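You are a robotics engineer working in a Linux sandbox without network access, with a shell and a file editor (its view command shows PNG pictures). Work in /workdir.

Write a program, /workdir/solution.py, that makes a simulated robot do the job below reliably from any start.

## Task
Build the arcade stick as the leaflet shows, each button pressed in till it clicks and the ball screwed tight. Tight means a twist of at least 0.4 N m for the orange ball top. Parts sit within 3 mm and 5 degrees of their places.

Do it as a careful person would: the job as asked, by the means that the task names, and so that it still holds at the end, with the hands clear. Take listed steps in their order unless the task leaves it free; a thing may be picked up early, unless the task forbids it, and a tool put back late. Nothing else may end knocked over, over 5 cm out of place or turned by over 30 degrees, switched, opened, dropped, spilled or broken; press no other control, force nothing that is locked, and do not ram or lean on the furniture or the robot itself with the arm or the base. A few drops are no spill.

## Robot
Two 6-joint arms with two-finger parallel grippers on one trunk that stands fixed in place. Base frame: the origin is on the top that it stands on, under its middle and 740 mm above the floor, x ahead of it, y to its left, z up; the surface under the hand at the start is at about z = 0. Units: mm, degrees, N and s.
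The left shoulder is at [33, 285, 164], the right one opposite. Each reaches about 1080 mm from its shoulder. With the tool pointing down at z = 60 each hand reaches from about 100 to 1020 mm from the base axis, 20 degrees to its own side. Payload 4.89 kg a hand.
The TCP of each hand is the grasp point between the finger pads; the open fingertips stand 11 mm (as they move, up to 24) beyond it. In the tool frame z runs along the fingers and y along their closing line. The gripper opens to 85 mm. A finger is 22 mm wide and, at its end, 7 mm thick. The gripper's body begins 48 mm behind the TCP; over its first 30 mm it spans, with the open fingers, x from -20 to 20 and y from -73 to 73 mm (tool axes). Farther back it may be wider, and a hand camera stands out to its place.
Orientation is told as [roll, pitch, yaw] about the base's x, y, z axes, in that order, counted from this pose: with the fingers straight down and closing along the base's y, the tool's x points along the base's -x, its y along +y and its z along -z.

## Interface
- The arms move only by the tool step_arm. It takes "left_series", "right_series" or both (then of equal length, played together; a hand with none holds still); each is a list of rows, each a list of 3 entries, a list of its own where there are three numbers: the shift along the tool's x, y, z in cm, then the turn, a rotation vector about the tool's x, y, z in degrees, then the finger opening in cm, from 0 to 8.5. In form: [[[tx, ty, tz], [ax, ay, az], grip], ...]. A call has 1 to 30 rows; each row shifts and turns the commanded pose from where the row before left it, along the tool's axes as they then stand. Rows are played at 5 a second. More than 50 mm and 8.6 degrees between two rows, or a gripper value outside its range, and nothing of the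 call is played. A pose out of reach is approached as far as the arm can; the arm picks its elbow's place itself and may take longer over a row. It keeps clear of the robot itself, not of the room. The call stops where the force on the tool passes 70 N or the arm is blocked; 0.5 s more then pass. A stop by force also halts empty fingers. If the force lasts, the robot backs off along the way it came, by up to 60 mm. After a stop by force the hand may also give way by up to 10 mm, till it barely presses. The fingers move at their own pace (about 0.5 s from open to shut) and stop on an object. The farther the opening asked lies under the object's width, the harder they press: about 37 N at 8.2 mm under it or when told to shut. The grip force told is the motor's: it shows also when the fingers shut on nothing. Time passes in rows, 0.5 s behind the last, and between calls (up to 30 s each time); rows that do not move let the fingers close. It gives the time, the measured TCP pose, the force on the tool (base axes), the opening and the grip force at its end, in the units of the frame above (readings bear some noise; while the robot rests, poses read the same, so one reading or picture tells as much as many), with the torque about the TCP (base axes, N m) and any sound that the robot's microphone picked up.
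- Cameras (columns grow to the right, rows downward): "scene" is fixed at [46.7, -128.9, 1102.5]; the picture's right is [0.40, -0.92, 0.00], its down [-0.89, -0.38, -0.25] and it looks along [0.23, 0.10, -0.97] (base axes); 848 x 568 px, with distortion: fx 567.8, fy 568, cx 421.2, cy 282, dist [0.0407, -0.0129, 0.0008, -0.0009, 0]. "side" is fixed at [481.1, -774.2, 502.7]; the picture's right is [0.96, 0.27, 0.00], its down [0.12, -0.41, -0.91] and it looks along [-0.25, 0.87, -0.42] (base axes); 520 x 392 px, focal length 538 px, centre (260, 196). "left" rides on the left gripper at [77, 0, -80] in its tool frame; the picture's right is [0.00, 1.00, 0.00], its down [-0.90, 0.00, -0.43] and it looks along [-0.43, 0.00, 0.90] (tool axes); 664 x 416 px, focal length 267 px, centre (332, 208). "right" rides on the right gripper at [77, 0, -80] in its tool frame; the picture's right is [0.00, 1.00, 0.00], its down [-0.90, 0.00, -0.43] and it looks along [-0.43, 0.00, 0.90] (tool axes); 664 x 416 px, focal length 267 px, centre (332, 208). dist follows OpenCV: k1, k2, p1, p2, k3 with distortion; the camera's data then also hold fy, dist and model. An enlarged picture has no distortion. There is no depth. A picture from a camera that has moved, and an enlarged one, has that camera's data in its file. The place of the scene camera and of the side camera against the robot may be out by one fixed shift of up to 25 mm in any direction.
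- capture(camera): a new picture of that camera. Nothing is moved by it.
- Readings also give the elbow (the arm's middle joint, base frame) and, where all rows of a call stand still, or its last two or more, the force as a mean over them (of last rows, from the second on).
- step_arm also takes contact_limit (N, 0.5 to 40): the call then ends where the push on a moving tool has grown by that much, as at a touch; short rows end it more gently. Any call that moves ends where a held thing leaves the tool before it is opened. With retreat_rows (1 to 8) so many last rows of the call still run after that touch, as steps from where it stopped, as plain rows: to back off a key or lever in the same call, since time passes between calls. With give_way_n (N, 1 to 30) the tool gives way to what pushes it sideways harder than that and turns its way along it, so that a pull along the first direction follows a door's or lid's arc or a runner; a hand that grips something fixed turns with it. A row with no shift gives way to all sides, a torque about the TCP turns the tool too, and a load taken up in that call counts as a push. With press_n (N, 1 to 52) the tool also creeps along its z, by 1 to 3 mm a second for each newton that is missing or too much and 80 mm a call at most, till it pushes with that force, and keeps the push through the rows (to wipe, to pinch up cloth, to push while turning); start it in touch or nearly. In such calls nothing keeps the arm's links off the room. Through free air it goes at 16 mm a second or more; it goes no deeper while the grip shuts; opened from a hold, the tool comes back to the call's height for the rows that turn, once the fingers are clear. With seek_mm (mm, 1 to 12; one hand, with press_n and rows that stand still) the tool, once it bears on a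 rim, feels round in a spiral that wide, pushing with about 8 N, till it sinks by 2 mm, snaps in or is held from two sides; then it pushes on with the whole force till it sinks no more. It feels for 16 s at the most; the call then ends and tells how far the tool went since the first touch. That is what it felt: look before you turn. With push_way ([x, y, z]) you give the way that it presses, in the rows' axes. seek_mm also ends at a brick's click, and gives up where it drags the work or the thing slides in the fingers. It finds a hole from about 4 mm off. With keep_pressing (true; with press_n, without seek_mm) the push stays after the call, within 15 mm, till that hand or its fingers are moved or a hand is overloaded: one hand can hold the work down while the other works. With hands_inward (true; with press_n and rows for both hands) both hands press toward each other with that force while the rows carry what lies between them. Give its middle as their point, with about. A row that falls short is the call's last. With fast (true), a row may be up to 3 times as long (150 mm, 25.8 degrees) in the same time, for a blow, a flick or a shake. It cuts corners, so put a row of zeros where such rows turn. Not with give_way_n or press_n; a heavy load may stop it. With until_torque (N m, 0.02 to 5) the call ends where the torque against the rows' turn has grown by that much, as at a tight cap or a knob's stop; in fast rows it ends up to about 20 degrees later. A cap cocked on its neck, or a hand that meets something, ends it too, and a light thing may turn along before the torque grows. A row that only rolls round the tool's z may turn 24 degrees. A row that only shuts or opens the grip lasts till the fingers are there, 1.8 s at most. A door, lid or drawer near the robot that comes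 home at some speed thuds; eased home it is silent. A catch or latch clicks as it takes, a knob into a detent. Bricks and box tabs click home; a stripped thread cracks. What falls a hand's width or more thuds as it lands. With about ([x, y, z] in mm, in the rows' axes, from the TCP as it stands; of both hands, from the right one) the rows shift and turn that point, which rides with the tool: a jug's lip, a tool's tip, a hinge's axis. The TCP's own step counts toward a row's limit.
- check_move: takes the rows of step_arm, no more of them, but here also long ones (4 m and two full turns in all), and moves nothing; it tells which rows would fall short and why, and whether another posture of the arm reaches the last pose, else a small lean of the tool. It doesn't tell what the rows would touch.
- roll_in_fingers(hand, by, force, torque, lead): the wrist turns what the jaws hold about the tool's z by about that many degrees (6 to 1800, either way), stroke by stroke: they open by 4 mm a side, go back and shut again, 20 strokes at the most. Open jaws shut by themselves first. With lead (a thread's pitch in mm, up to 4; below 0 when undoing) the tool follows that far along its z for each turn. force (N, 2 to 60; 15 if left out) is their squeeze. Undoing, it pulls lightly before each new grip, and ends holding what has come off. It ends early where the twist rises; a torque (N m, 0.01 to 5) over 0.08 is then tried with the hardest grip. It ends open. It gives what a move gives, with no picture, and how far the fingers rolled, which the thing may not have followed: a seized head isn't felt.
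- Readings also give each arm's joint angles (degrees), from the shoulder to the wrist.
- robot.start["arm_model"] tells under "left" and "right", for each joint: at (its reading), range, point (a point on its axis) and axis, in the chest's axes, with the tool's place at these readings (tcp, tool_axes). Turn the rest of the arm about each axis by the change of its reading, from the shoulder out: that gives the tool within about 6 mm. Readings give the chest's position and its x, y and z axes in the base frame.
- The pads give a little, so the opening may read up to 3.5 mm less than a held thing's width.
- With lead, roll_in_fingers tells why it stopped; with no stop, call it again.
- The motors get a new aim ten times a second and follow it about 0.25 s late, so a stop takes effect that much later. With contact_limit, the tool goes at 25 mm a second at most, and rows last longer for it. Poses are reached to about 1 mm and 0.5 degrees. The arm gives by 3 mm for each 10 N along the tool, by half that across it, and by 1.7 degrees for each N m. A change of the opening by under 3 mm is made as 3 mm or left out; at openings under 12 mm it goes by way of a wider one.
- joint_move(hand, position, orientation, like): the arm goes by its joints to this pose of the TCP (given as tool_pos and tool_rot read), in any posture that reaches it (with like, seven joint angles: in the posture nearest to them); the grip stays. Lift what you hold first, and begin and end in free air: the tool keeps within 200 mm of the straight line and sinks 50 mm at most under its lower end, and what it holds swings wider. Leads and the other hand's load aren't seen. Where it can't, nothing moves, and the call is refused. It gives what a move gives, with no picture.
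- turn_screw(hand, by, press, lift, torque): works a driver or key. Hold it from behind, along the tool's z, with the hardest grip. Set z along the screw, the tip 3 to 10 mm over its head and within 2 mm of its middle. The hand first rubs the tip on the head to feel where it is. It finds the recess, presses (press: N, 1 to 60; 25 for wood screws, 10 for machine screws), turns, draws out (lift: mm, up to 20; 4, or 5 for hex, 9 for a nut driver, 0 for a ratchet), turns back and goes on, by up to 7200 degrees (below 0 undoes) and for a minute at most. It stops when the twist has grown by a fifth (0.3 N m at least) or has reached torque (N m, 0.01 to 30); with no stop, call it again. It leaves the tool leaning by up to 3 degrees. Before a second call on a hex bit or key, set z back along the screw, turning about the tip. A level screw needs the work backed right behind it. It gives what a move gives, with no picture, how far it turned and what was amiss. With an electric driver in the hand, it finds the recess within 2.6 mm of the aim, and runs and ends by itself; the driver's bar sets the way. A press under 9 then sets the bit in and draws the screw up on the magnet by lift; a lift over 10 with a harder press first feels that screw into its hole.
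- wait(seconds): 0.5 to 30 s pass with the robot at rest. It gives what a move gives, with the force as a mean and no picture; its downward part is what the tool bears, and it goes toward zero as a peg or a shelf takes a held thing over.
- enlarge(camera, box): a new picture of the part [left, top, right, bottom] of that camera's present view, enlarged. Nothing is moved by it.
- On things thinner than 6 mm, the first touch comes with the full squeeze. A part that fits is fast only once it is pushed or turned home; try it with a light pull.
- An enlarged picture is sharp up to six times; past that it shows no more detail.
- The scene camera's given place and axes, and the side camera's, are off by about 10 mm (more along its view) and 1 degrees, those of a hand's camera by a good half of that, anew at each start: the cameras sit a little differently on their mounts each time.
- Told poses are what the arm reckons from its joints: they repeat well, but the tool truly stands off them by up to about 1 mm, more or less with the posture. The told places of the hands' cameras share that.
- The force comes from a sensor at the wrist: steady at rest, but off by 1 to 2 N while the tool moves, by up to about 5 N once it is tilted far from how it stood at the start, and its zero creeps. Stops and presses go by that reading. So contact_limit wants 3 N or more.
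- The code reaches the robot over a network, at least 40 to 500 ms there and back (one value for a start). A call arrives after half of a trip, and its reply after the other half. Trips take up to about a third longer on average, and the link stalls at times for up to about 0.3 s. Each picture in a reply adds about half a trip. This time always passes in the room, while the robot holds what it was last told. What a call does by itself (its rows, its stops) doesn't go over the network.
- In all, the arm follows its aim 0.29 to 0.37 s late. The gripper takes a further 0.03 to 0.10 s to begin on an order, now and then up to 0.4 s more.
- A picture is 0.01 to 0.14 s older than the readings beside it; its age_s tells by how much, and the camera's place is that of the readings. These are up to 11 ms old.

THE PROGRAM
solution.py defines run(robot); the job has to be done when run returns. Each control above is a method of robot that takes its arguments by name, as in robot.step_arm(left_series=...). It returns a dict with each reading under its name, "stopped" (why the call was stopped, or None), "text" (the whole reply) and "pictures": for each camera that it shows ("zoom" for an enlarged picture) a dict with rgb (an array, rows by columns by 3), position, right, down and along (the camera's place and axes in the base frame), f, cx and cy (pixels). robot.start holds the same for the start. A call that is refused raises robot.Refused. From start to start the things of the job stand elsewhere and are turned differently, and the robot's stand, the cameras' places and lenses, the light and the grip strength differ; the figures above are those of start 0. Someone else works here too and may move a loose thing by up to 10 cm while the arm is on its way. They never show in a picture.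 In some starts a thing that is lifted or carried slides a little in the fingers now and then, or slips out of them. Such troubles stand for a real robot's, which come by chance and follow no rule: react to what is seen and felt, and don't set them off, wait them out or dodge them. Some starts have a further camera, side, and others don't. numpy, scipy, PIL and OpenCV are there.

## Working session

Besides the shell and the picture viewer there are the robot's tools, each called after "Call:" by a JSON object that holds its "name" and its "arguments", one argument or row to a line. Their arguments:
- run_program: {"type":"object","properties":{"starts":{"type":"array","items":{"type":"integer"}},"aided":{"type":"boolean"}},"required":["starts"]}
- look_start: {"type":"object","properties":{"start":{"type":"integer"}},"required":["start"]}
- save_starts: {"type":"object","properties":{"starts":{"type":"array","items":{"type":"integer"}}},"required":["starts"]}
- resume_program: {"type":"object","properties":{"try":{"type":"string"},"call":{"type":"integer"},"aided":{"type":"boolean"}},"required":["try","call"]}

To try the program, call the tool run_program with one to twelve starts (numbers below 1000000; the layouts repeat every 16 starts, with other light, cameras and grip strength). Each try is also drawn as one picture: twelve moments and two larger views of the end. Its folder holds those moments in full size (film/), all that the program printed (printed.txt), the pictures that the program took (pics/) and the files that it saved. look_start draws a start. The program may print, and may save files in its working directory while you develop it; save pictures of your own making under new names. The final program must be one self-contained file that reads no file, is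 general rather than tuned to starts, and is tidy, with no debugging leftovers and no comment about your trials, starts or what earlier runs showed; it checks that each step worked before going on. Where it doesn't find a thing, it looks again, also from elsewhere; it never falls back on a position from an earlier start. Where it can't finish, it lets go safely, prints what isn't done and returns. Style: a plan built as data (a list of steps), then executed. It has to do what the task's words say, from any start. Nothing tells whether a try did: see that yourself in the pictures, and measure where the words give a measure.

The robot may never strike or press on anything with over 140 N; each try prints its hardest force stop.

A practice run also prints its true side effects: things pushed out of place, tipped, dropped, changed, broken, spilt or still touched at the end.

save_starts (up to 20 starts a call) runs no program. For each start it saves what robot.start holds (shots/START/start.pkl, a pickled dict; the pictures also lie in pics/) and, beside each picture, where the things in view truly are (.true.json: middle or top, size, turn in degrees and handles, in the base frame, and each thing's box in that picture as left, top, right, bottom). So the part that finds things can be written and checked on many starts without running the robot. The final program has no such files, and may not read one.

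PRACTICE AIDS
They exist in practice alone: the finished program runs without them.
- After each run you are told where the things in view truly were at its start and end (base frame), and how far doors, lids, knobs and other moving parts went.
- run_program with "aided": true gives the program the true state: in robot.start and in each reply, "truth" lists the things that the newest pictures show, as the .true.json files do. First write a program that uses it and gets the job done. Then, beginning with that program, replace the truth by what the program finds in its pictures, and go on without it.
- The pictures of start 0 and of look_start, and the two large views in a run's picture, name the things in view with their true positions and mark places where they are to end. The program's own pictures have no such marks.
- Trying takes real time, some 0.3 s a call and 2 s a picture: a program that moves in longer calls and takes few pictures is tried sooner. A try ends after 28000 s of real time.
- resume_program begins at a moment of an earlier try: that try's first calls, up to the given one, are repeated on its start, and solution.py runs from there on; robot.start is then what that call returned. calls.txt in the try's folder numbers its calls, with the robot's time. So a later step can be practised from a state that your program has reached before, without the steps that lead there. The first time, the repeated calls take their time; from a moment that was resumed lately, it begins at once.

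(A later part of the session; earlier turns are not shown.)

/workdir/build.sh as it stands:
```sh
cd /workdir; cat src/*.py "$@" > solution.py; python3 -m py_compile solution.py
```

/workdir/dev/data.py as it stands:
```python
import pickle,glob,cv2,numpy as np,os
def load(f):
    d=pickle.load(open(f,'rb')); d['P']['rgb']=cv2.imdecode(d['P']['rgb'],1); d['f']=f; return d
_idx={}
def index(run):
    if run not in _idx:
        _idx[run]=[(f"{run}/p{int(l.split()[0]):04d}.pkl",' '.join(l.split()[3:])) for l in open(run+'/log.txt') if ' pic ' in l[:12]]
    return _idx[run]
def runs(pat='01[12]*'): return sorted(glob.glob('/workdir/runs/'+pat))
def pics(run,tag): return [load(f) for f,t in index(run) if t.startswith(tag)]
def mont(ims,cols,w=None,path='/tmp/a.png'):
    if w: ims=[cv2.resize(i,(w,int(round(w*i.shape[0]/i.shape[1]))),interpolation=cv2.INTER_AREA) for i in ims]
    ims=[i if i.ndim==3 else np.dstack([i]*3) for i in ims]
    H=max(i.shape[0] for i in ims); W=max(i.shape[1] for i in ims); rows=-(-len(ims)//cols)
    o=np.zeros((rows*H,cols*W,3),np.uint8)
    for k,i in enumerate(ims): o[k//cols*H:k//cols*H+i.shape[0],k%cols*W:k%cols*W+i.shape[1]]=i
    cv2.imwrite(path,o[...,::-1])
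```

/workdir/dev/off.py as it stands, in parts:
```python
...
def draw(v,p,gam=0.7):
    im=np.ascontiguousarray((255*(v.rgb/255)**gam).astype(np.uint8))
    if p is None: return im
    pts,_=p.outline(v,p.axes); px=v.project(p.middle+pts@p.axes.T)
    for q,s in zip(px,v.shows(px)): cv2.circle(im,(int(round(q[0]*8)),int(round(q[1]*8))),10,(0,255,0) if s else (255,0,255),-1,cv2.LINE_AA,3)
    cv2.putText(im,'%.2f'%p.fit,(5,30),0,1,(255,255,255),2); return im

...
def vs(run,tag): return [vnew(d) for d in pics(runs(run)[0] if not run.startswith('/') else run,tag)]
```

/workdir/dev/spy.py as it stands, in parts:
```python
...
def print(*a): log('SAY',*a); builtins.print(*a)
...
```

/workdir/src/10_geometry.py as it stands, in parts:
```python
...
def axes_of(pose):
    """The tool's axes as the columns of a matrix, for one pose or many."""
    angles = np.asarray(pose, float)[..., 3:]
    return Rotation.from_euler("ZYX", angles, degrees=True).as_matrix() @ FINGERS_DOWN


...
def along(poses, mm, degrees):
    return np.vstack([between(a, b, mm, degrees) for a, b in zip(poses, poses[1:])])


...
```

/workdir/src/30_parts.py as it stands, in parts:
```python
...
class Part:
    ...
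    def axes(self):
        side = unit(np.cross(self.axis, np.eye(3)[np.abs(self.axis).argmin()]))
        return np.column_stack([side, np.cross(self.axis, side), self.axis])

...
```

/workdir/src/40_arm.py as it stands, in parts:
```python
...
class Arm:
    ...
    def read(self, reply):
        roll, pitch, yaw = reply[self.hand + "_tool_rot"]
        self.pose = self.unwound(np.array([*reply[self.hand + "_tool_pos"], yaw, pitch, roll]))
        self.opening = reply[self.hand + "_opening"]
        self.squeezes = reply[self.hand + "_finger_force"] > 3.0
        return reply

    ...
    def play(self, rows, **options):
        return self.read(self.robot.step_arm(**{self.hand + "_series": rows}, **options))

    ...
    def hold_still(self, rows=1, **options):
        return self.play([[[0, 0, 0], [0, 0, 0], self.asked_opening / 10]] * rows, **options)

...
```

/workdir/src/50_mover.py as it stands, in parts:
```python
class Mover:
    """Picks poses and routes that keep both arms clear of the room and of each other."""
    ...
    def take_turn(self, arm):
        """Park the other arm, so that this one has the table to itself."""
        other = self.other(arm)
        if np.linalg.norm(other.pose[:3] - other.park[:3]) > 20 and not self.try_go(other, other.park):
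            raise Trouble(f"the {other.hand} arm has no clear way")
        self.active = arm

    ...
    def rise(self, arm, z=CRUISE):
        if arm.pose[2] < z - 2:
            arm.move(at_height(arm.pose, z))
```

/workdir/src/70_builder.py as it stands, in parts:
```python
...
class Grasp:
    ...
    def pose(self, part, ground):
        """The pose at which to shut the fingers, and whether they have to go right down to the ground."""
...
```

Call:
{"name": "run_program", "arguments": {
  "starts": [12,2],
  "aided": true
}}

```text
start 12: the program ran to its end; ended at 346 s after 191 calls; force stops 0; side effects: none; picture: runs/017_start12/film.png
truly, at the start (base frame, mm): lever sleeve middle [429.0, 183.0, 15.0], turned 86.0 degrees; dust washer middle [325.0, 316.0, 23.0], turned -94.0 degrees; small white button middle [161.0, 260.0, 15.0], turned 24.0 degrees; orange ball top middle [295.0, 437.0, 17.0], turned 65.0 degrees; red arcade button middle [7.0, -103.0, 15.0], turned -6.0 degrees; red arcade button middle [297.0, -193.0, 15.0], turned 77.0 degrees; yellow arcade button middle [248.0, -111.0, 15.0], turned 143.0 degrees; yellow arcade button middle [445.0, -15.0, 15.0], turned -22.0 degrees; blue arcade button middle [116.0, -184.0, 15.0], turned -154.0 degrees; blue arcade button middle [427.0, 123.0, 15.0], turned 27.0 degrees; arcade stick leaflet middle [595.0, 5.0, 133.0], turned -88.0 degrees; brass nut middle [375.0, -290.0, 6.0], turned -90.0 degrees; brass nut middle [375.0, -345.0, 6.0], turned -90.0 degrees; key switch middle [292.0, -265.0, 13.0], turned -90.0 degrees; key switch middle [292.0, -305.0, 13.0], turned -90.0 degrees; keypad leaflet middle [604.0, -510.0, 133.0], turned -90.0 degrees
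truly, at the end (base frame, mm): lever sleeve middle [296.0, 167.0, 67.0], turned 74.0 degrees; dust washer middle [296.0, 167.0, 53.0], turned -113.0 degrees; small white button middle [161.0, 260.0, 15.0], turned 24.0 degrees; orange ball top middle [295.0, 437.0, 17.0], turned 65.0 degrees; red arcade button middle [7.0, -103.0, 15.0], turned -6.0 degrees; red arcade button middle [297.0, -193.0, 15.0], turned 77.0 degrees; yellow arcade button middle [248.0, -111.0, 15.0], turned 143.0 degrees; yellow arcade button middle [445.0, -15.0, 15.0], turned -22.0 degrees; blue arcade button middle [116.0, -184.0, 15.0], turned -154.0 degrees; blue arcade button middle [427.0, 123.0, 15.0], turned 27.0 degrees; arcade stick case middle [300.0, 85.0, 46.0], turned -90.0 degrees; peg board middle [325.0, 316.0, 13.0], turned -94.0 degrees; arcade stick leaflet middle [595.0, 5.0, 133.0], turned -88.0 degrees; key switch middle [292.0, -265.0, 13.0], turned -90.0 degrees; key switch middle [248.0, -265.0, 13.0], turned -90.0 degrees
X ((0.7, 1.4), 0.5, 12) (0, 0) e [-0.1 -0. ] stop False z 76.0 held [ 0.2  1.3 15.8] pitch 0 ([297.0, 166.0, 76.0], 2) case moved [0.2 0.1]
X ((0.7, 1.4), 0.5, 12) (0.8, 0) e [-0.1 -0.1] stop False z 76.2 held [ 0.2  1.1 15.8] pitch 0 ([297.0, 167.0, 76.0], 2) case moved [0.1 0.1]
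X ((0.7, 1.4), 0.5, 12) (-0.8, 0) e [0.7 0.1] stop False z 76.0 held [ 0.2  1.2 16. ] pitch 0 ([296.0, 167.0, 76.0], 3) case moved [ 0.1 -0.2]
X ((0.7, 1.4), 0.5, 12) (0, 0.8) e [-0.3 -0.5] stop False z 75.7 held [ 0.2  1.3 15.9] pitch 0 ([296.0, 167.0, 76.0], 2) case moved [ 0.3 -0. ]
X ((0.7, 1.4), 0.5, 12) (0, -0.8) e [0.3 0. ] stop False z 75.6 held [ 0.2  1.3 15.9] pitch 0 ([297.0, 166.0, 75.0], 2) case moved [ 0.3 -0. ]
X ((0.7, 1.4), 0.5, 12) (1.3, 0) e [ 0.6 -0.4] stop False z 75.8 held [ 0.2  1.  15.8] pitch 0 ([297.0, 167.0, 75.0], 3) case moved [ 0. -0.]
X ((0.7, 1.4), 0.5, 12) (-1.3, 0) e [0.6 0.4] stop False z 76.5 held [ 0.2  1.1 15.6] pitch 0 ([296.0, 166.0, 76.0], 3) case moved [-0.1 -0. ]
EXC

start 2: the program ran to its end; ended at 427 s after 216 calls; force stops 0; side effects: as washer is still touched; picture: runs/017_start2/film.png
truly, at the start (base frame, mm): lever sleeve middle [429.0, 69.0, 15.0], turned -94.0 degrees; dust washer middle [304.0, 214.0, 23.0], turned -90.0 degrees; small white button middle [167.0, 201.0, 15.0], turned 2.0 degrees; orange ball top middle [373.0, 285.0, 17.0], turned 143.0 degrees; red arcade button middle [323.0, -272.0, 15.0], turned 40.0 degrees; red arcade button middle [398.0, -248.0, 15.0], turned -109.0 degrees; yellow arcade button middle [146.0, -159.0, 15.0], turned -79.0 degrees; yellow arcade button middle [425.0, 2.0, 15.0], turned -112.0 degrees; blue arcade button middle [101.0, -35.0, 15.0], turned 179.0 degrees; blue arcade button middle [141.0, 47.0, 15.0], turned -142.0 degrees; arcade stick leaflet middle [583.0, 111.0, 133.0], turned -93.0 degrees; keypad leaflet middle [604.0, -610.0, 133.0], turned -90.0 degrees; switch plate middle [413.0, -610.0, 17.0], turned -90.0 degrees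; brass nut middle [375.0, -445.0, 6.0], turned -90.0 degrees; arcade stick case middle [300.0, -15.0, 46.0], turned -90.0 degrees; brass nut middle [375.0, -390.0, 6.0], turned -90.0 degrees
truly, at the end (base frame, mm): lever sleeve middle [296.0, 67.0, 67.0], turned -90.0 degrees; dust washer middle [298.0, -12.0, 293.0], turned 16.0 degrees; small white button middle [167.0, 201.0, 15.0], turned 2.0 degrees; orange ball top middle [373.0, 285.0, 17.0], turned 143.0 degrees; red arcade button middle [323.0, -272.0, 15.0], turned 40.0 degrees; red arcade button middle [398.0, -248.0, 15.0], turned -109.0 degrees; yellow arcade button middle [146.0, -159.0, 15.0], turned -79.0 degrees; yellow arcade button middle [425.0, 2.0, 15.0], turned -112.0 degrees; blue arcade button middle [101.0, -35.0, 15.0], turned 179.0 degrees; blue arcade button middle [141.0, 47.0, 15.0], turned -142.0 degrees; arcade stick case middle [300.0, -15.0, 46.0], turned -90.0 degrees; peg board middle [304.0, 214.0, 13.0], turned -90.0 degrees; arcade stick leaflet middle [583.0, 111.0, 133.0], turned -93.0 degrees
X ((0.7, 1.4), 0.5, 12) (0, 0) e [0.1 0.3] stop False z 75.9 held [ 0.   0.6 15.8] pitch -0 ([297.0, 66.0, 76.0], 2) case moved [0.4 0.2]
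X ((0.7, 1.4), 0.5, 12) (0.8, 0) e [0.1 0.5] stop False z 76.3 held [ 0.   1.7 15.9] pitch -0 ([296.0, 66.0, 78.0], 22) case moved [ 0.4 -0.1]
X ((0.7, 1.4), 0.5, 12) (-0.8, 0) e [-0.2 -0.3] stop False z 76.3 held [ 0.6  0.9 13.9] pitch -19 ([296.0, 66.0, 78.0], 20) case moved [0.4 0.3]
X ((0.7, 1.4), 0.5, 12) (0, 0.8) e [-0.3 -0.1] stop False z 72.2 held [ 0.6  0.5 12.9] pitch -19 ([296.0, 67.0, 79.0], 21) case moved [0.6 0.2]
X ((0.7, 1.4), 0.5, 12) (0, -0.8) e [0.7 0.3] stop False z 78.7 held [ 0.6  0.5 12.9] pitch -19 ([296.0, 66.0, 85.0], 21) case moved [-0.2  0.1]
X ((0.7, 1.4), 0.5, 12) (1.3, 0) e [-0.1  0.2] stop False z 78.8 held [ 0.6  0.5 12.9] pitch -19 ([298.0, 66.0, 86.0], 20) case moved [0.  0.1]
X ((0.7, 1.4), 0.5, 12) (-1.3, 0) e [-0.1  0.1] stop False z 78.3 held [ 0.6  0.5 12.9] pitch -19 ([295.0, 66.0, 85.0], 20) case moved [-0.3  0.3]
X ((0.7, 1.4), 0.5, 12) (0, 1.3) e [ 0.  -0.2] stop False z 76.3 held [ 0.6  0.5 12.9] pitch -19 ([296.0, 68.0, 83.0], 21) case moved [0.4 0. ]
EXC
```

```bash
cd /workdir && for r in 017_start12 017_start2; do tail -22 runs/$r/log.txt | cut -c1-220; done; cat > /tmp/t16.py <<'EOF'
exec(open('/workdir/dev/off.py').read())
V=vs('017_start2','check_holdZ washer')
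mont([draw(v,None) for v in V[2:14]],4,400)
EOF
python3 /tmp/t16.py; grep "check_hold " runs/017_start2/log.txt | grep "^#" | tail -16
```

```text
# measure_case right -> None 
  185 r step 1 t 320.2 [295.2, 168.2, 109.7] [0.2, 0.1, 0.5] F [-0.7, -1.0, 0.7] Tz 0.03 op 37.6 18.7
  186 r step 2 contact_limit=4 t 321.4 [295.4, 168.5, 102.9] [0.0, -0.4, 0.5] F [-1.3, -0.9, -0.4] Tz 0.02 op 37.6 18.4
  187 r step 30 contact_limit=12 t 328.3 [294.5, 168.4, 98.7] [-0.1, 0.3, 0.5] F [-0.4, -0.1, 2.0] Tz 0.03 op 37.6 18.4
  188 r step 30 contact_limit=12 t 335.1 [295.1, 169.6, 98.6] [-0.2, 0.2, 0.5] F [0.8, -1.6, 7.4] Tz 0.01 op 37.6 18.2
  189 r step 30 contact_limit=12 t 341.9 [297.0, 169.8, 94.5] [-0.2, 0.3, 0.5] F [-1.6, -1.3, 6.3] Tz 0.05 op 37.2 16.8
  190 r step 6 contact_limit=12 t 343.9 [296.7, 168.1, 93.7] [-0.2, 0.3, 0.6] F [-1.7, -0.3, 4.0] Tz 0.01 op 37.2 18.7
  191 r step 1 contact_limit=4 t 345.9 [295.1, 168.4, 89.2] [0.1, 0.0, 0.6] F [-0.9, -0.8, -0.1] Tz 0.02 op 34.4 0.0 stopped in row 1 (right hand): the held thing left the tool; the commanded pose is now the measured one
Traceback (most recent call last):
  File "solution.py", line 1507, in run
    try: _run(Spy(robot))
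         ~~~~^^^^^^^^^^^^
  File "solution.py", line 1534, in _run
    b.handler.check_hold(arm); t=tr(); b.scout.measure_case(arm); c=b.room.case
    ~~~~~~~~~~~~~~~~~~~~^^^^^
  File "solution.py", line 1492, in g
    try: r=f(*a,**k)
           ~^^^^^^^^
  File "solution.py", line 1217, in check_hold
    raise Trouble(f"the {kind.name} slipped out of the fingers")
<run_path>.Trouble: the washer slipped out of the fingers

  209 r step 17 t 417.0 [298.6, -15.2, 299.4] [-0.2, 0.3, -59.8] F [-0.1, 0.6, 0.0] Tz -0.01 op 36.7 17.4
  210 pic r refind_caseW washer
  212 r step 13 t 421.5 [298.7, -15.8, 300.0] [0.1, -0.1, 19.7] F [-0.1, 0.9, 0.2] Tz -0.01 op 36.7 17.7
  213 pic r refind_caseW washer
  215 r step 13 t 426.0 [298.9, -15.1, 299.9] [0.0, 0.2, 100.1] F [0.2, -0.2, -0.1] Tz 0.0 op 36.7 17.9
  216 pic r refind_caseW washer
# fit_case  -> <298.8 -14.6 0.11> 1.00 
# refind_case right -> None 
Traceback (most recent call last):
  File "solution.py", line 1507, in run
    try: _run(Spy(robot))
         ~~~~^^^^^^^^^^^^
  File "solution.py", line 1534, in _run
    b.handler.check_hold(arm); t=tr(); b.scout.measure_case(arm); c=b.room.case
                                       ~~~~~~~~~~~~~~~~~~~~^^^^^
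  File "solution.py", line 1492, in g
    try: r=f(*a,**k)
           ~^^^^^^^^
  File "solution.py", line 1013, in measure_case
    raise Trouble("the case was not where it had been")
<run_path>.Trouble: the case was not where it had been

# check_hold right -> None <washer [ 0.   1.7 15.9] ax[  -1    0 -100] fit0.97>
# check_hold right -> None <washer [ 0.   1.7 15.9] ax[  -1    0 -100] fit0.97>
# check_hold right -> None <washer [ 0.   1.7 15.9] ax[  -1    0 -100] fit0.97>
# check_hold right -> None <washer [ 0.6  0.9 13.9] ax[-32 -12 -94] fit0.94>
# check_hold right -> None <washer [ 0.6  0.5 12.9] ax[-32 -12 -94] fit0.70>
# check_hold right -> None <washer [ 0.6  0.5 12.9] ax[-32 -12 -94] fit0.70>
# check_hold right -> None <washer [ 0.6  0.5 12.9] ax[-32 -12 -94] fit0.70>
# check_hold right -> None <washer [ 0.6  0.5 12.9] ax[-32 -12 -94] fit0.70>
# check_hold right -> None <washer [ 0.6  0.5 12.9] ax[-32 -12 -94] fit0.70>
# check_hold right -> None <washer [ 0.6  0.5 12.9] ax[-32 -12 -94] fit0.70>
# check_hold right -> None <washer [ 0.6  0.5 12.9] ax[-32 -12 -94] fit0.70>
# check_hold right -> None <washer [ 0.6  0.5 12.9] ax[-32 -12 -94] fit0.70>
# check_hold right -> None <washer [ 0.6  0.5 12.9] ax[-32 -12 -94] fit0.70>
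# check_hold right -> None <washer [ 0.6  0.5 12.9] ax[-32 -12 -94] fit0.70>
# check_hold right -> None <washer [ 0.6  0.5 12.9] ax[-32 -12 -94] fit0.70>
# check_hold right -> None <washer [ 0.6  0.5 12.9] ax[-32 -12 -94] fit0.70>
```

View /tmp/a.png

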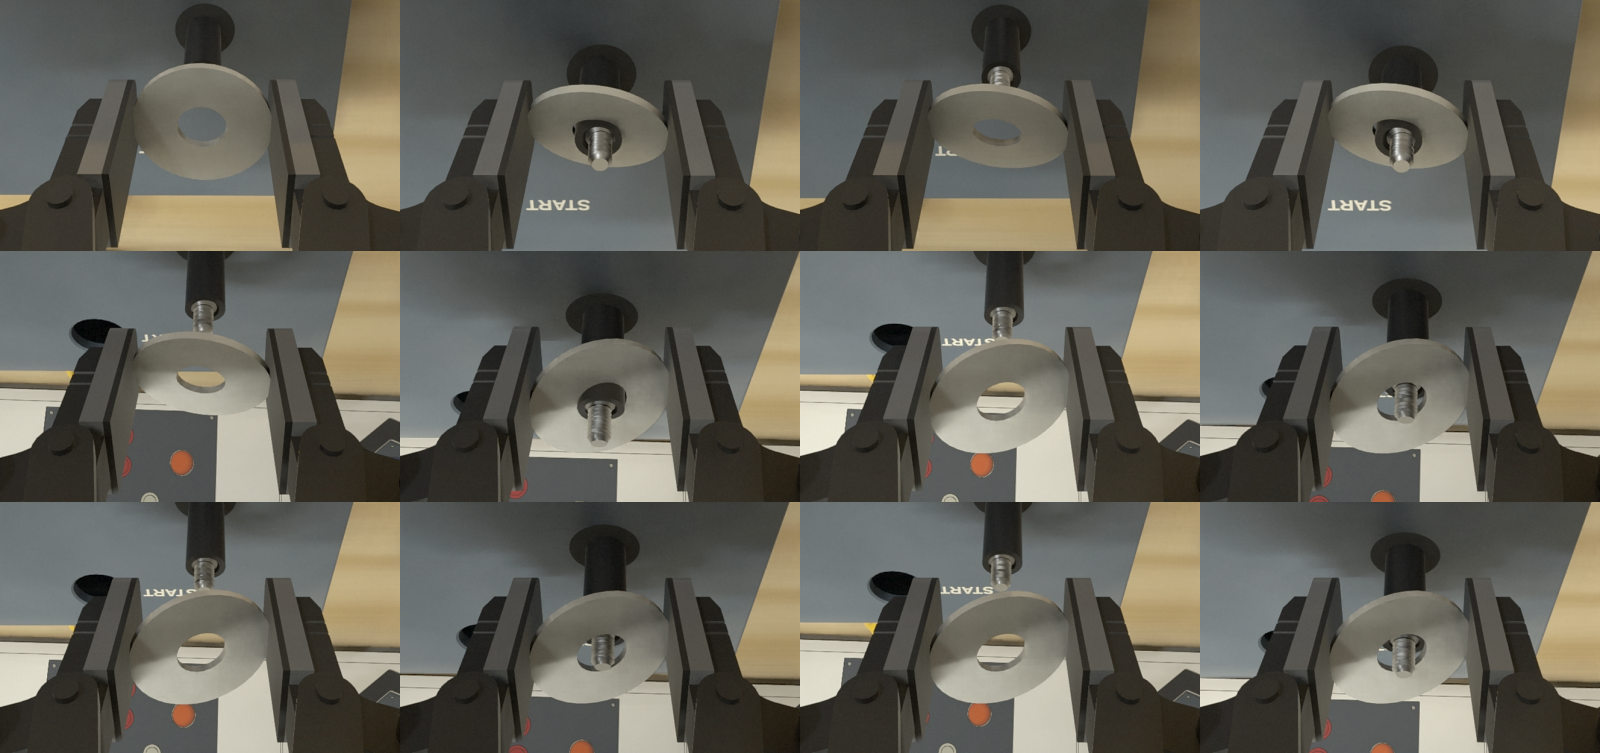

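```bash
cd /workdir && cat > /tmp/t17.py <<'EOF'
exec(open('/workdir/dev/off.py').read())
for run in ('017_start12','017_start2','016_start3'):
  for tag in ('check_holdZ','measure_caseW','pickZ','inspectW'):
    D=[]
    for v in vs(run,tag):
        if tag[-1]=='W': tool=v.told_axes@v.camera.axes.T
        else: tool=axes_of(v.pose)
        D.append([*(v.told_place-axes_of(v.pose)@v.camera.place-v.pose[:3]),*(v.told_place-tool@v.camera.place-v.pose[:3]),*Rotation.from_matrix(tool@axes_of(v.pose).T).as_rotvec(degrees=True)])
    D=np.array(D); print(run,tag,len(D),'mean',D.mean(0),'sd',D.std(0))
v=vs('017_start2','check_holdZ')[0]; print(v.d['P'].keys())
EOF
python3 /tmp/t17.py; grep -A3 -B1 " r step 1 t" runs/016_start3/log.txt | grep -v "^#" | sed -n 1,30p | cut -c1-120
```

```text
017_start12 check_holdZ 17 mean [0.02 0.3  0.05 0.02 0.3  0.05 0.   0.   0.  ] sd [0.14 0.15 0.18 0.14 0.15 0.18 0.   0.   0.  ]
017_start12 measure_caseW 17 mean [ 0.03  0.31  0.07  0.03  0.3   0.08 -0.02 -0.    0.  ] sd [0.15 0.14 0.16 0.13 0.13 0.15 0.04 0.06 0.04]
017_start12 pickZ 2 mean [0.04 0.12 0.38 0.04 0.12 0.38 0.   0.   0.  ] sd [0.14 0.04 0.01 0.14 0.04 0.01 0.   0.   0.  ]
017_start12 inspectW 4 mean [0.3  0.73 0.12 0.26 0.81 0.18 0.05 0.03 0.01] sd [0.56 0.38 0.17 0.59 0.45 0.16 0.09 0.05 0.02]
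017_start2 check_holdZ 20 mean [ 0.29 -0.18  0.28  0.29 -0.18  0.28  0.    0.    0.  ] sd [0.15 0.28 0.2  0.15 0.28 0.2  0.   0.   0.  ]
017_start2 measure_caseW 20 mean [ 0.28 -0.18  0.27  0.3  -0.22  0.32  0.03 -0.03 -0.04] sd [0.14 0.28 0.23 0.15 0.28 0.25 0.03 0.03 0.02]
017_start2 pickZ 2 mean [ 0.12 -0.15  0.12  0.12 -0.15  0.12  0.    0.    0.  ] sd [0.2  0.12 0.21 0.2  0.12 0.21 0.   0.   0.  ]
017_start2 inspectW 4 mean [ 0.02  0.81  0.02  0.05  0.96  0.15  0.08 -0.01  0.01] sd [0.51 0.72 0.13 0.48 0.79 0.05 0.08 0.04 0.06]
016_start3 check_holdZ 23 mean [-0.15  0.09 -0.06 -0.15  0.09 -0.06  0.    0.    0.  ] sd [0.2  0.16 0.15 0.2  0.16 0.15 0.   0.   0.  ]
016_start3 measure_caseW 20 mean [-0.14  0.09 -0.08 -0.1   0.07 -0.03 -0.02 -0.03  0.01] sd [0.21 0.17 0.24 0.2  0.15 0.25 0.03 0.03 0.03]
016_start3 pickZ 10 mean [-0.34  0.08 -0.13 -0.34  0.08 -0.13  0.    0.    0.  ] sd [0.3  0.13 0.14 0.3  0.13 0.14 0.   0.   0.  ]
016_start3 inspectW 22 mean [-0.02  1.21 -0.12  0.01  1.15 -0.08 -0.05 -0.02  0.03] sd [0.86 0.95 0.22 0.79 0.89 0.22 0.05 0.05 0.04]
dict_keys(['position', 'right', 'down', 'along', 'f', 'cx', 'cy', 'age_s', 'rgb'])
  1 r step 1 t 0.9 [532.9, -174.7, 334.8] [0.0, 0.0, 0.0] F [0.4, -0.3, -0.1] Tz 0.0 op 85.3 0.0
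  2 l step 1 t 1.9 [545.2, 311.6, 334.9] [0.0, 0.0, 0.0] F [-0.3, -0.1, -0.5] Tz 0.01 op 85.3 0.1
  4 l step 21 t 7.1 [119.9, 120.2, 691.0] [-0.1, -0.1, -10.0] F [0.6, 0.0, 0.1] Tz 0.0 op 85.3 0.0
  5 r step 1 t 8.0 [533.0, -174.7, 334.6] [0.0, 0.0, 0.0] F [0.7, -0.3, 0.0] Tz 0.0 op 85.3 0.1
  7 r step 16 t 12.1 [261.6, -286.4, 312.9] [0.3, 15.0, 90.1] F [0.5, 0.3, 1.6] Tz -0.01 op 85.3 0.1
  8 pic r surveyW 
  10 r step 8 t 14.8 [261.2, -76.1, 312.3] [-0.3, 15.0, 89.9] F [0.2, -0.7, 0.5] Tz -0.02 op 85.3 0.1
--
  44 r step 1 t 50.5 [138.3, 20.3, 135.8] [0.0, 0.0, 30.1] F [0.4, 0.3, 0.0] Tz 0.02 op 47.3 0.0
  46 r step 10 t 53.4 [163.9, 35.4, 135.8] [0.1, 0.1, -30.3] F [0.1, -0.1, 0.1] Tz 0.02 op 47.3 0.0
  47 r step 2 contact_limit=8 t 56.8 [163.9, 35.7, 69.8] [0.1, 0.1, -29.7] F [0.5, 0.0, 0.4] Tz 0.03 op 47.3 0.0
  48 pic r pickZ red button
  49 r step 1 t 58.0 [163.1, 34.5, 60.7] [-0.3, -0.3, -30.2] F [0.1, 0.1, 0.1] Tz 0.02 op 47.3 0.0
  50 r step 4 contact_limit=5 t 59.7 [163.7, 35.6, 34.9] [0.0, 0.0, -29.7] F [0.4, 0.2, 0.3] Tz 0.01 op 47.3 0.0
  51 r step 1 t 60.9 [163.7, 35.6, 35.3] [0.0, 0.0, -29.8] F [0.7, 0.2, 0.4] Tz 0.01 op 33.3 31.7
  52 r step 4 t 62.5 [163.7, 34.8, 155.1] [0.1, 0.0, -29.8] F [0.0, -0.3, -0.6] Tz 0.01 op 33.3 31.2
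  54 r step 7 t 64.7 [302.4, -26.8, 154.3] [0.3, -0.1, 0.1] F [-0.3, 0.3, 0.1] Tz 0.02 op 33.3 31.9
--
  60 r step 1 t 67.7 [302.6, -27.8, 89.9] [0.3, 0.0, 0.0] F [0.3, -0.2, 0.6] Tz 0.03 op 33.3 31.1
  61 r step 3 contact_limit=4 t 69.0 [302.1, -27.7, 84.7] [-0.1, 0.0, 0.1] F [0.4, -0.1, 0.3] Tz 0.01 op 33.3 31.5 LIMIT
  62 r step 3 press_n=5 seek_mm=2.5 t 75.6 [301.6, -28.2, 75.5] [0.5, 0.0, 1.8] F [0.1, 1.6, 0.6] Tz 0.02 op 33.3 31.5 t
  63 pic r check_holdZ red button
--
  64 r step 1 t 77.0 [301.6, -28.2, 75.4] [0.5, 0.0, 1.8] F [0.5, 0.3, -0.1] Tz 0.01 op 40.5 0.0
  65 r step 2 t 78.1 [302.4, -26.8, 104.3] [0.1, -0.2, 1.8] F [0.2, -0.2, -0.4] Tz -0.01 op 40.5 0.0
  66 r step 1 t 79.5 [302.4, -26.8, 104.2] [0.0, -0.2, 1.8] F [0.2, 0.0, -0.5] Tz -0.01 op 0.0 28.1
  67 r step 6 contact_limit=20 t 81.6 [302.6, -26.7, 83.9] [0.0, 0.3, 1.8] F [0.2, -0.4, 1.6] Tz 0.03 op 0.0 29.8 heard:
  68 r step 1 t 82.5 [302.1, -26.8, 103.4] [0.1, -0.2, 1.8] F [0.4, 0.1, -0.1] Tz 0.01 op 0.0 27.5
  69 r step 2 t 83.7 [301.8, -26.3, 165.3] [0.1, -0.3, 1.8] F [0.6, 0.1, 0.0] Tz 0.0 op 0.0 27.0
  71 r step 3 t 85.3 [274.4, -27.6, 163.0] [0.0, 0.1, 0.2] F [1.0, -0.3, 0.5] Tz 0.02 op 0.0 27.5
```

```bash
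cd /workdir && cat > dev/exp_settle.py <<'EOF'

def _run(robot):
    np.set_printoptions(precision=2,suppress=True)
    m=Mover(robot); arm=m.arms[0]
    for a in m.arms: m.rise(a,335)
    m.take_turn(arm)
    arm.hold_still(5)
    aim=arm.pose.copy(); rng=np.random.default_rng(0)
    def go(t,mm,extra=0,**o):
        nonlocal aim
        keep=arm.pose; arm.pose=aim
        rows=arm.rows(along([aim,t],mm,8),85)+[[[0,0,0],[0,0,0],8.5]]*extra
        for i in range(0,len(rows),30): arm.play(rows[i:i+30],**o)
        aim=t; e=arm.pose-aim; arm.hold_still(1); e2=arm.pose-aim; arm.hold_still(5); e3=arm.pose-aim
        print(mm,extra,o,'e',e[:3],'e2',e2[:3],'e3',e3)
    go(np.array([300,-100,335,0,0,0.]),35); go(np.array([300,0,200,0,0,0.]),35)
    for k in range(3):
        x,y=300+20*k,30*k
        go(np.array([x,y,165,0,0,0.]),35,k); go(np.array([x+.7,y,135,0,0,0.]),35,k); go(np.array([x+.7,y+.5,125,0,0,0.]),5,k,contact_limit=4)
        go(np.array([x+.2,y+.5,125,0,0,0.]),5,k); go(np.array([x+.2,y+.1,124.5,0,0,0.]),5,k)
EOF
./build.sh dev/spy.py dev/exp_settle.py
```

```text
(no output)
```

Call:
{"name": "run_program", "arguments": {
  "starts": [12,3],
  "aided": true
}}

```text
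start 12: the program ran to its end; ended at 81 s after 55 calls; force stops 0; side effects: none; picture: runs/018_start12/film.png
truly, at the start (base frame, mm): lever sleeve middle [429.0, 183.0, 15.0], turned 86.0 degrees; dust washer middle [325.0, 316.0, 23.0], turned -94.0 degrees; small white button middle [161.0, 260.0, 15.0], turned 24.0 degrees; orange ball top middle [295.0, 437.0, 17.0], turned 65.0 degrees; red arcade button middle [7.0, -103.0, 15.0], turned -6.0 degrees; red arcade button middle [297.0, -193.0, 15.0], turned 77.0 degrees; yellow arcade button middle [248.0, -111.0, 15.0], turned 143.0 degrees; yellow arcade button middle [445.0, -15.0, 15.0], turned -22.0 degrees; blue arcade button middle [116.0, -184.0, 15.0], turned -154.0 degrees; blue arcade button middle [427.0, 123.0, 15.0], turned 27.0 degrees; arcade stick leaflet middle [595.0, 5.0, 133.0], turned -88.0 degrees; brass nut middle [375.0, -290.0, 6.0], turned -90.0 degrees; brass nut middle [375.0, -345.0, 6.0], turned -90.0 degrees; key switch middle [292.0, -265.0, 13.0], turned -90.0 degrees; key switch middle [292.0, -305.0, 13.0], turned -90.0 degrees; keypad leaflet middle [604.0, -510.0, 133.0], turned -90.0 degrees
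truly, at the end (base frame, mm): lever sleeve middle [429.0, 183.0, 15.0], turned 86.0 degrees; dust washer middle [325.0, 316.0, 23.0], turned -94.0 degrees; small white button middle [161.0, 260.0, 15.0], turned 24.0 degrees; orange ball top middle [295.0, 437.0, 17.0], turned 65.0 degrees; red arcade button middle [7.0, -103.0, 15.0], turned -6.0 degrees; red arcade button middle [297.0, -193.0, 15.0], turned 77.0 degrees; yellow arcade button middle [248.0, -111.0, 15.0], turned 143.0 degrees; yellow arcade button middle [445.0, -15.0, 15.0], turned -22.0 degrees; blue arcade button middle [116.0, -184.0, 15.0], turned -154.0 degrees; blue arcade button middle [427.0, 123.0, 15.0], turned 27.0 degrees; arcade stick case middle [300.0, 85.0, 46.0], turned -90.0 degrees; arcade stick leaflet middle [595.0, 5.0, 133.0], turned -88.0 degrees; peg board middle [325.0, 316.0, 13.0], turned -94.0 degrees; key switch middle [292.0, -265.0, 13.0], turned -90.0 degrees; key switch middle [248.0, -265.0, 13.0], turned -90.0 degrees; brass nut middle [375.0, -290.0, 6.0], turned -90.0 degrees
35 0 {} e [-0.4 -0.3 -0.2] e2 [ 0.  -0.4 -0.1] e3 [ 0.  -0.4 -0.1  0.2  0.   0. ]
35 0 {} e [-0.3  0.5  0. ] e2 [-0.2  0.4  0.2] e3 [-0.2  0.4  0.2  0.2  0.   0. ]
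35 0 {} e [0.  0.3 0.2] e2 [-0.1  0.3  0.3] e3 [-0.1  0.3  0.3  0.2  0.   0. ]
35 0 {} e [-0.1  0.1 -0.1] e2 [0.  0.2 0.2] e3 [0.  0.2 0.2 0.2 0.  0. ]
5 0 {'contact_limit': 4} e [ 0.2 -0.4  0.4] e2 [ 0.2 -0.4  0.5] e3 [ 0.2 -0.4  0.5  0.2  0.   0. ]
5 0 {} e [ 0.7 -0.4  0.5] e2 [ 0.7 -0.4  0.5] e3 [ 0.7 -0.4  0.5  0.2  0.   0. ]
5 0 {} e [ 0.6  0.2 -0.1] e2 [ 0.6  0.1 -0.1] e3 [ 0.6  0.1 -0.2  0.2  0.   0. ]
35 1 {} e [ 0.3 -0.2  0.2] e2 [ 0.3 -0.3  0.2] e3 [ 0.3 -0.3  0.2  0.2  0.   0. ]
35 1 {} e [ 0.  -0.1  0.4] e2 [ 0.  -0.1  0.3] e3 [ 0.  -0.1  0.3  0.2  0.   0. ]
5 1 {'contact_limit': 4} e [0.5 0.1 0.5] e2 [0.5 0.1 0.6] e3 [0.5 0.1 0.6 0.2 0.  0. ]
5 1 {} e [0.9 0.1 0.5] e2 [1.  0.1 0.5] e3 [0.9 0.1 0.5 0.2 0.  0. ]
5 1 {} e [ 0.2 -0.2  0.1] e2 [ 0.2 -0.2  0. ] e3 [ 0.2 -0.2  0.   0.2  0.   0. ]
35 2 {} e [ 0.3 -0.2 -0.2] e2 [ 0.3 -0.3 -0.2] e3 [ 0.3 -0.3 -0.3  0.2  0.   0. ]
35 2 {} e [-0.4  0.   0. ] e2 [-0.4  0.   0.1] e3 [-0.4  0.   0.1  0.2  0.   0. ]
5 2 {'contact_limit': 4} e [0.  0.2 0.1] e2 [0.  0.3 0.2] e3 [0.  0.3 0.2 0.2 0.  0. ]
5 2 {} e [0.5 0.3 0.2] e2 [0.5 0.3 0.2] e3 [0.5 0.3 0.2 0.2 0.  0. ]
5 2 {} e [0.2 0.  0.5] e2 [0.2 0.  0.5] e3 [0.2 0.  0.5 0.2 0.  0. ]

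start 3: the program ran to its end; ended at 79 s after 56 calls; force stops 0; side effects: none; picture: runs/018_start3/film.png
truly, at the start (base frame, mm): lever sleeve middle [441.0, 184.0, 15.0], turned -16.0 degrees; dust washer middle [253.0, 250.0, 23.0], turned -89.0 degrees; small white button middle [332.0, 343.0, 15.0], turned -100.0 degrees; orange ball top middle [433.0, 52.0, 17.0], turned -131.0 degrees; red arcade button middle [164.0, 34.0, 15.0], turned -3.0 degrees; red arcade button middle [420.0, -22.0, 15.0], turned -85.0 degrees; yellow arcade button middle [418.0, -180.0, 15.0], turned 74.0 degrees; yellow arcade button middle [338.0, -290.0, 15.0], turned -94.0 degrees; blue arcade button middle [150.0, -261.0, 15.0], turned 42.0 degrees; blue arcade button middle [166.0, -81.0, 15.0], turned -35.0 degrees; arcade stick leaflet middle [579.0, 44.0, 133.0], turned -91.0 degrees; arcade stick case middle [300.0, -15.0, 46.0], turned -90.0 degrees; brass nut middle [375.0, -390.0, 6.0], turned -90.0 degrees; peg board middle [253.0, 250.0, 13.0], turned -89.0 degrees; key switch middle [292.0, -365.0, 13.0], turned -90.0 degrees; brass nut middle [375.0, -445.0, 6.0], turned -90.0 degrees
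truly, at the end (base frame, mm): lever sleeve middle [441.0, 184.0, 15.0], turned -16.0 degrees; dust washer middle [253.0, 250.0, 23.0], turned -89.0 degrees; small white button middle [332.0, 343.0, 15.0], turned -100.0 degrees; orange ball top middle [433.0, 52.0, 17.0], turned -131.0 degrees; red arcade button middle [164.0, 34.0, 15.0], turned -3.0 degrees; red arcade button middle [420.0, -22.0, 15.0], turned -85.0 degrees; yellow arcade button middle [418.0, -180.0, 15.0], turned 74.0 degrees; yellow arcade button middle [338.0, -290.0, 15.0], turned -94.0 degrees; blue arcade button middle [150.0, -261.0, 15.0], turned 42.0 degrees; blue arcade button middle [166.0, -81.0, 15.0], turned -35.0 degrees; arcade stick case middle [300.0, -15.0, 46.0], turned -90.0 degrees; arcade stick leaflet middle [579.0, 44.0, 133.0], turned -91.0 degrees; peg board middle [253.0, 250.0, 13.0], turned -89.0 degrees; key switch middle [292.0, -365.0, 13.0], turned -90.0 degrees; key switch middle [248.0, -365.0, 13.0], turned -90.0 degrees
35 0 {} e [-0.2 -0.2 -0.4] e2 [-0.1 -0.3 -0.1] e3 [-0.1 -0.3 -0.1 -0.   0.   0. ]
35 0 {} e [-0.4 -0.   0.3] e2 [-0.5 -0.   0.4] e3 [-0.5 -0.   0.4 -0.   0.   0. ]
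35 0 {} e [-0.4  0.1  0.7] e2 [-0.5 -0.   0.7] e3 [-0.5 -0.   0.7 -0.   0.   0. ]
35 0 {} e [-0.6  0.2  0.1] e2 [-0.6  0.2  0.4] e3 [-0.6  0.2  0.3 -0.   0.   0. ]
5 0 {'contact_limit': 4} e [-0.3  0.   0.7] e2 [-0.3  0.   0.8] e3 [-0.3  0.   0.8  0.   0.   0. ]
5 0 {} e [0.2 0.  0.8] e2 [0.2 0.  0.8] e3 [0.2 0.  0.8 0.  0.  0. ]
5 0 {} e [-0.1  0.3  0.4] e2 [-0.1  0.3  0.4] e3 [-0.1  0.3  0.4 -0.   0.   0. ]
35 1 {} e [-0.8  0.3  0. ] e2 [-0.7  0.2  0.1] e3 [-0.7  0.2  0.1  0.   0.   0. ]
35 1 {} e [0.  0.6 0.4] e2 [-0.1  0.5  0.5] e3 [-0.1  0.5  0.5  0.   0.   0. ]
5 1 {'contact_limit': 4} e [-0.3 -0.1  0.4] e2 [-0.3 -0.2  0.5] e3 [-0.3 -0.2  0.5 -0.   0.   0. ]
5 1 {} e [ 0.2 -0.2  0.4] e2 [ 0.2 -0.2  0.5] e3 [ 0.2 -0.2  0.5 -0.   0.   0. ]
5 1 {} e [0.2 0.2 1. ] e2 [0.2 0.2 0.9] e3 [ 0.2  0.2  0.9 -0.   0.   0. ]
35 2 {} e [0.  0.3 0.2] e2 [0.  0.3 0.3] e3 [ 0.   0.2  0.2 -0.   0.   0. ]
35 2 {} e [-0.7  0.4 -0.1] e2 [-0.7  0.4  0. ] e3 [-0.7  0.4  0.   0.   0.   0. ]
5 2 {'contact_limit': 4} e [-0.6 -0.1  0.4] e2 [-0.6 -0.1  0.5] e3 [-0.6 -0.1  0.5  0.   0.   0. ]
5 2 {} e [-0.1 -0.1  0.5] e2 [-0.1 -0.1  0.5] e3 [-0.1 -0.1  0.5  0.   0.   0. ]
5 2 {} e [-0.1  0.3  1. ] e2 [-0.1  0.3  1. ] e3 [-0.1  0.3  1.   0.   0.   0. ]
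```

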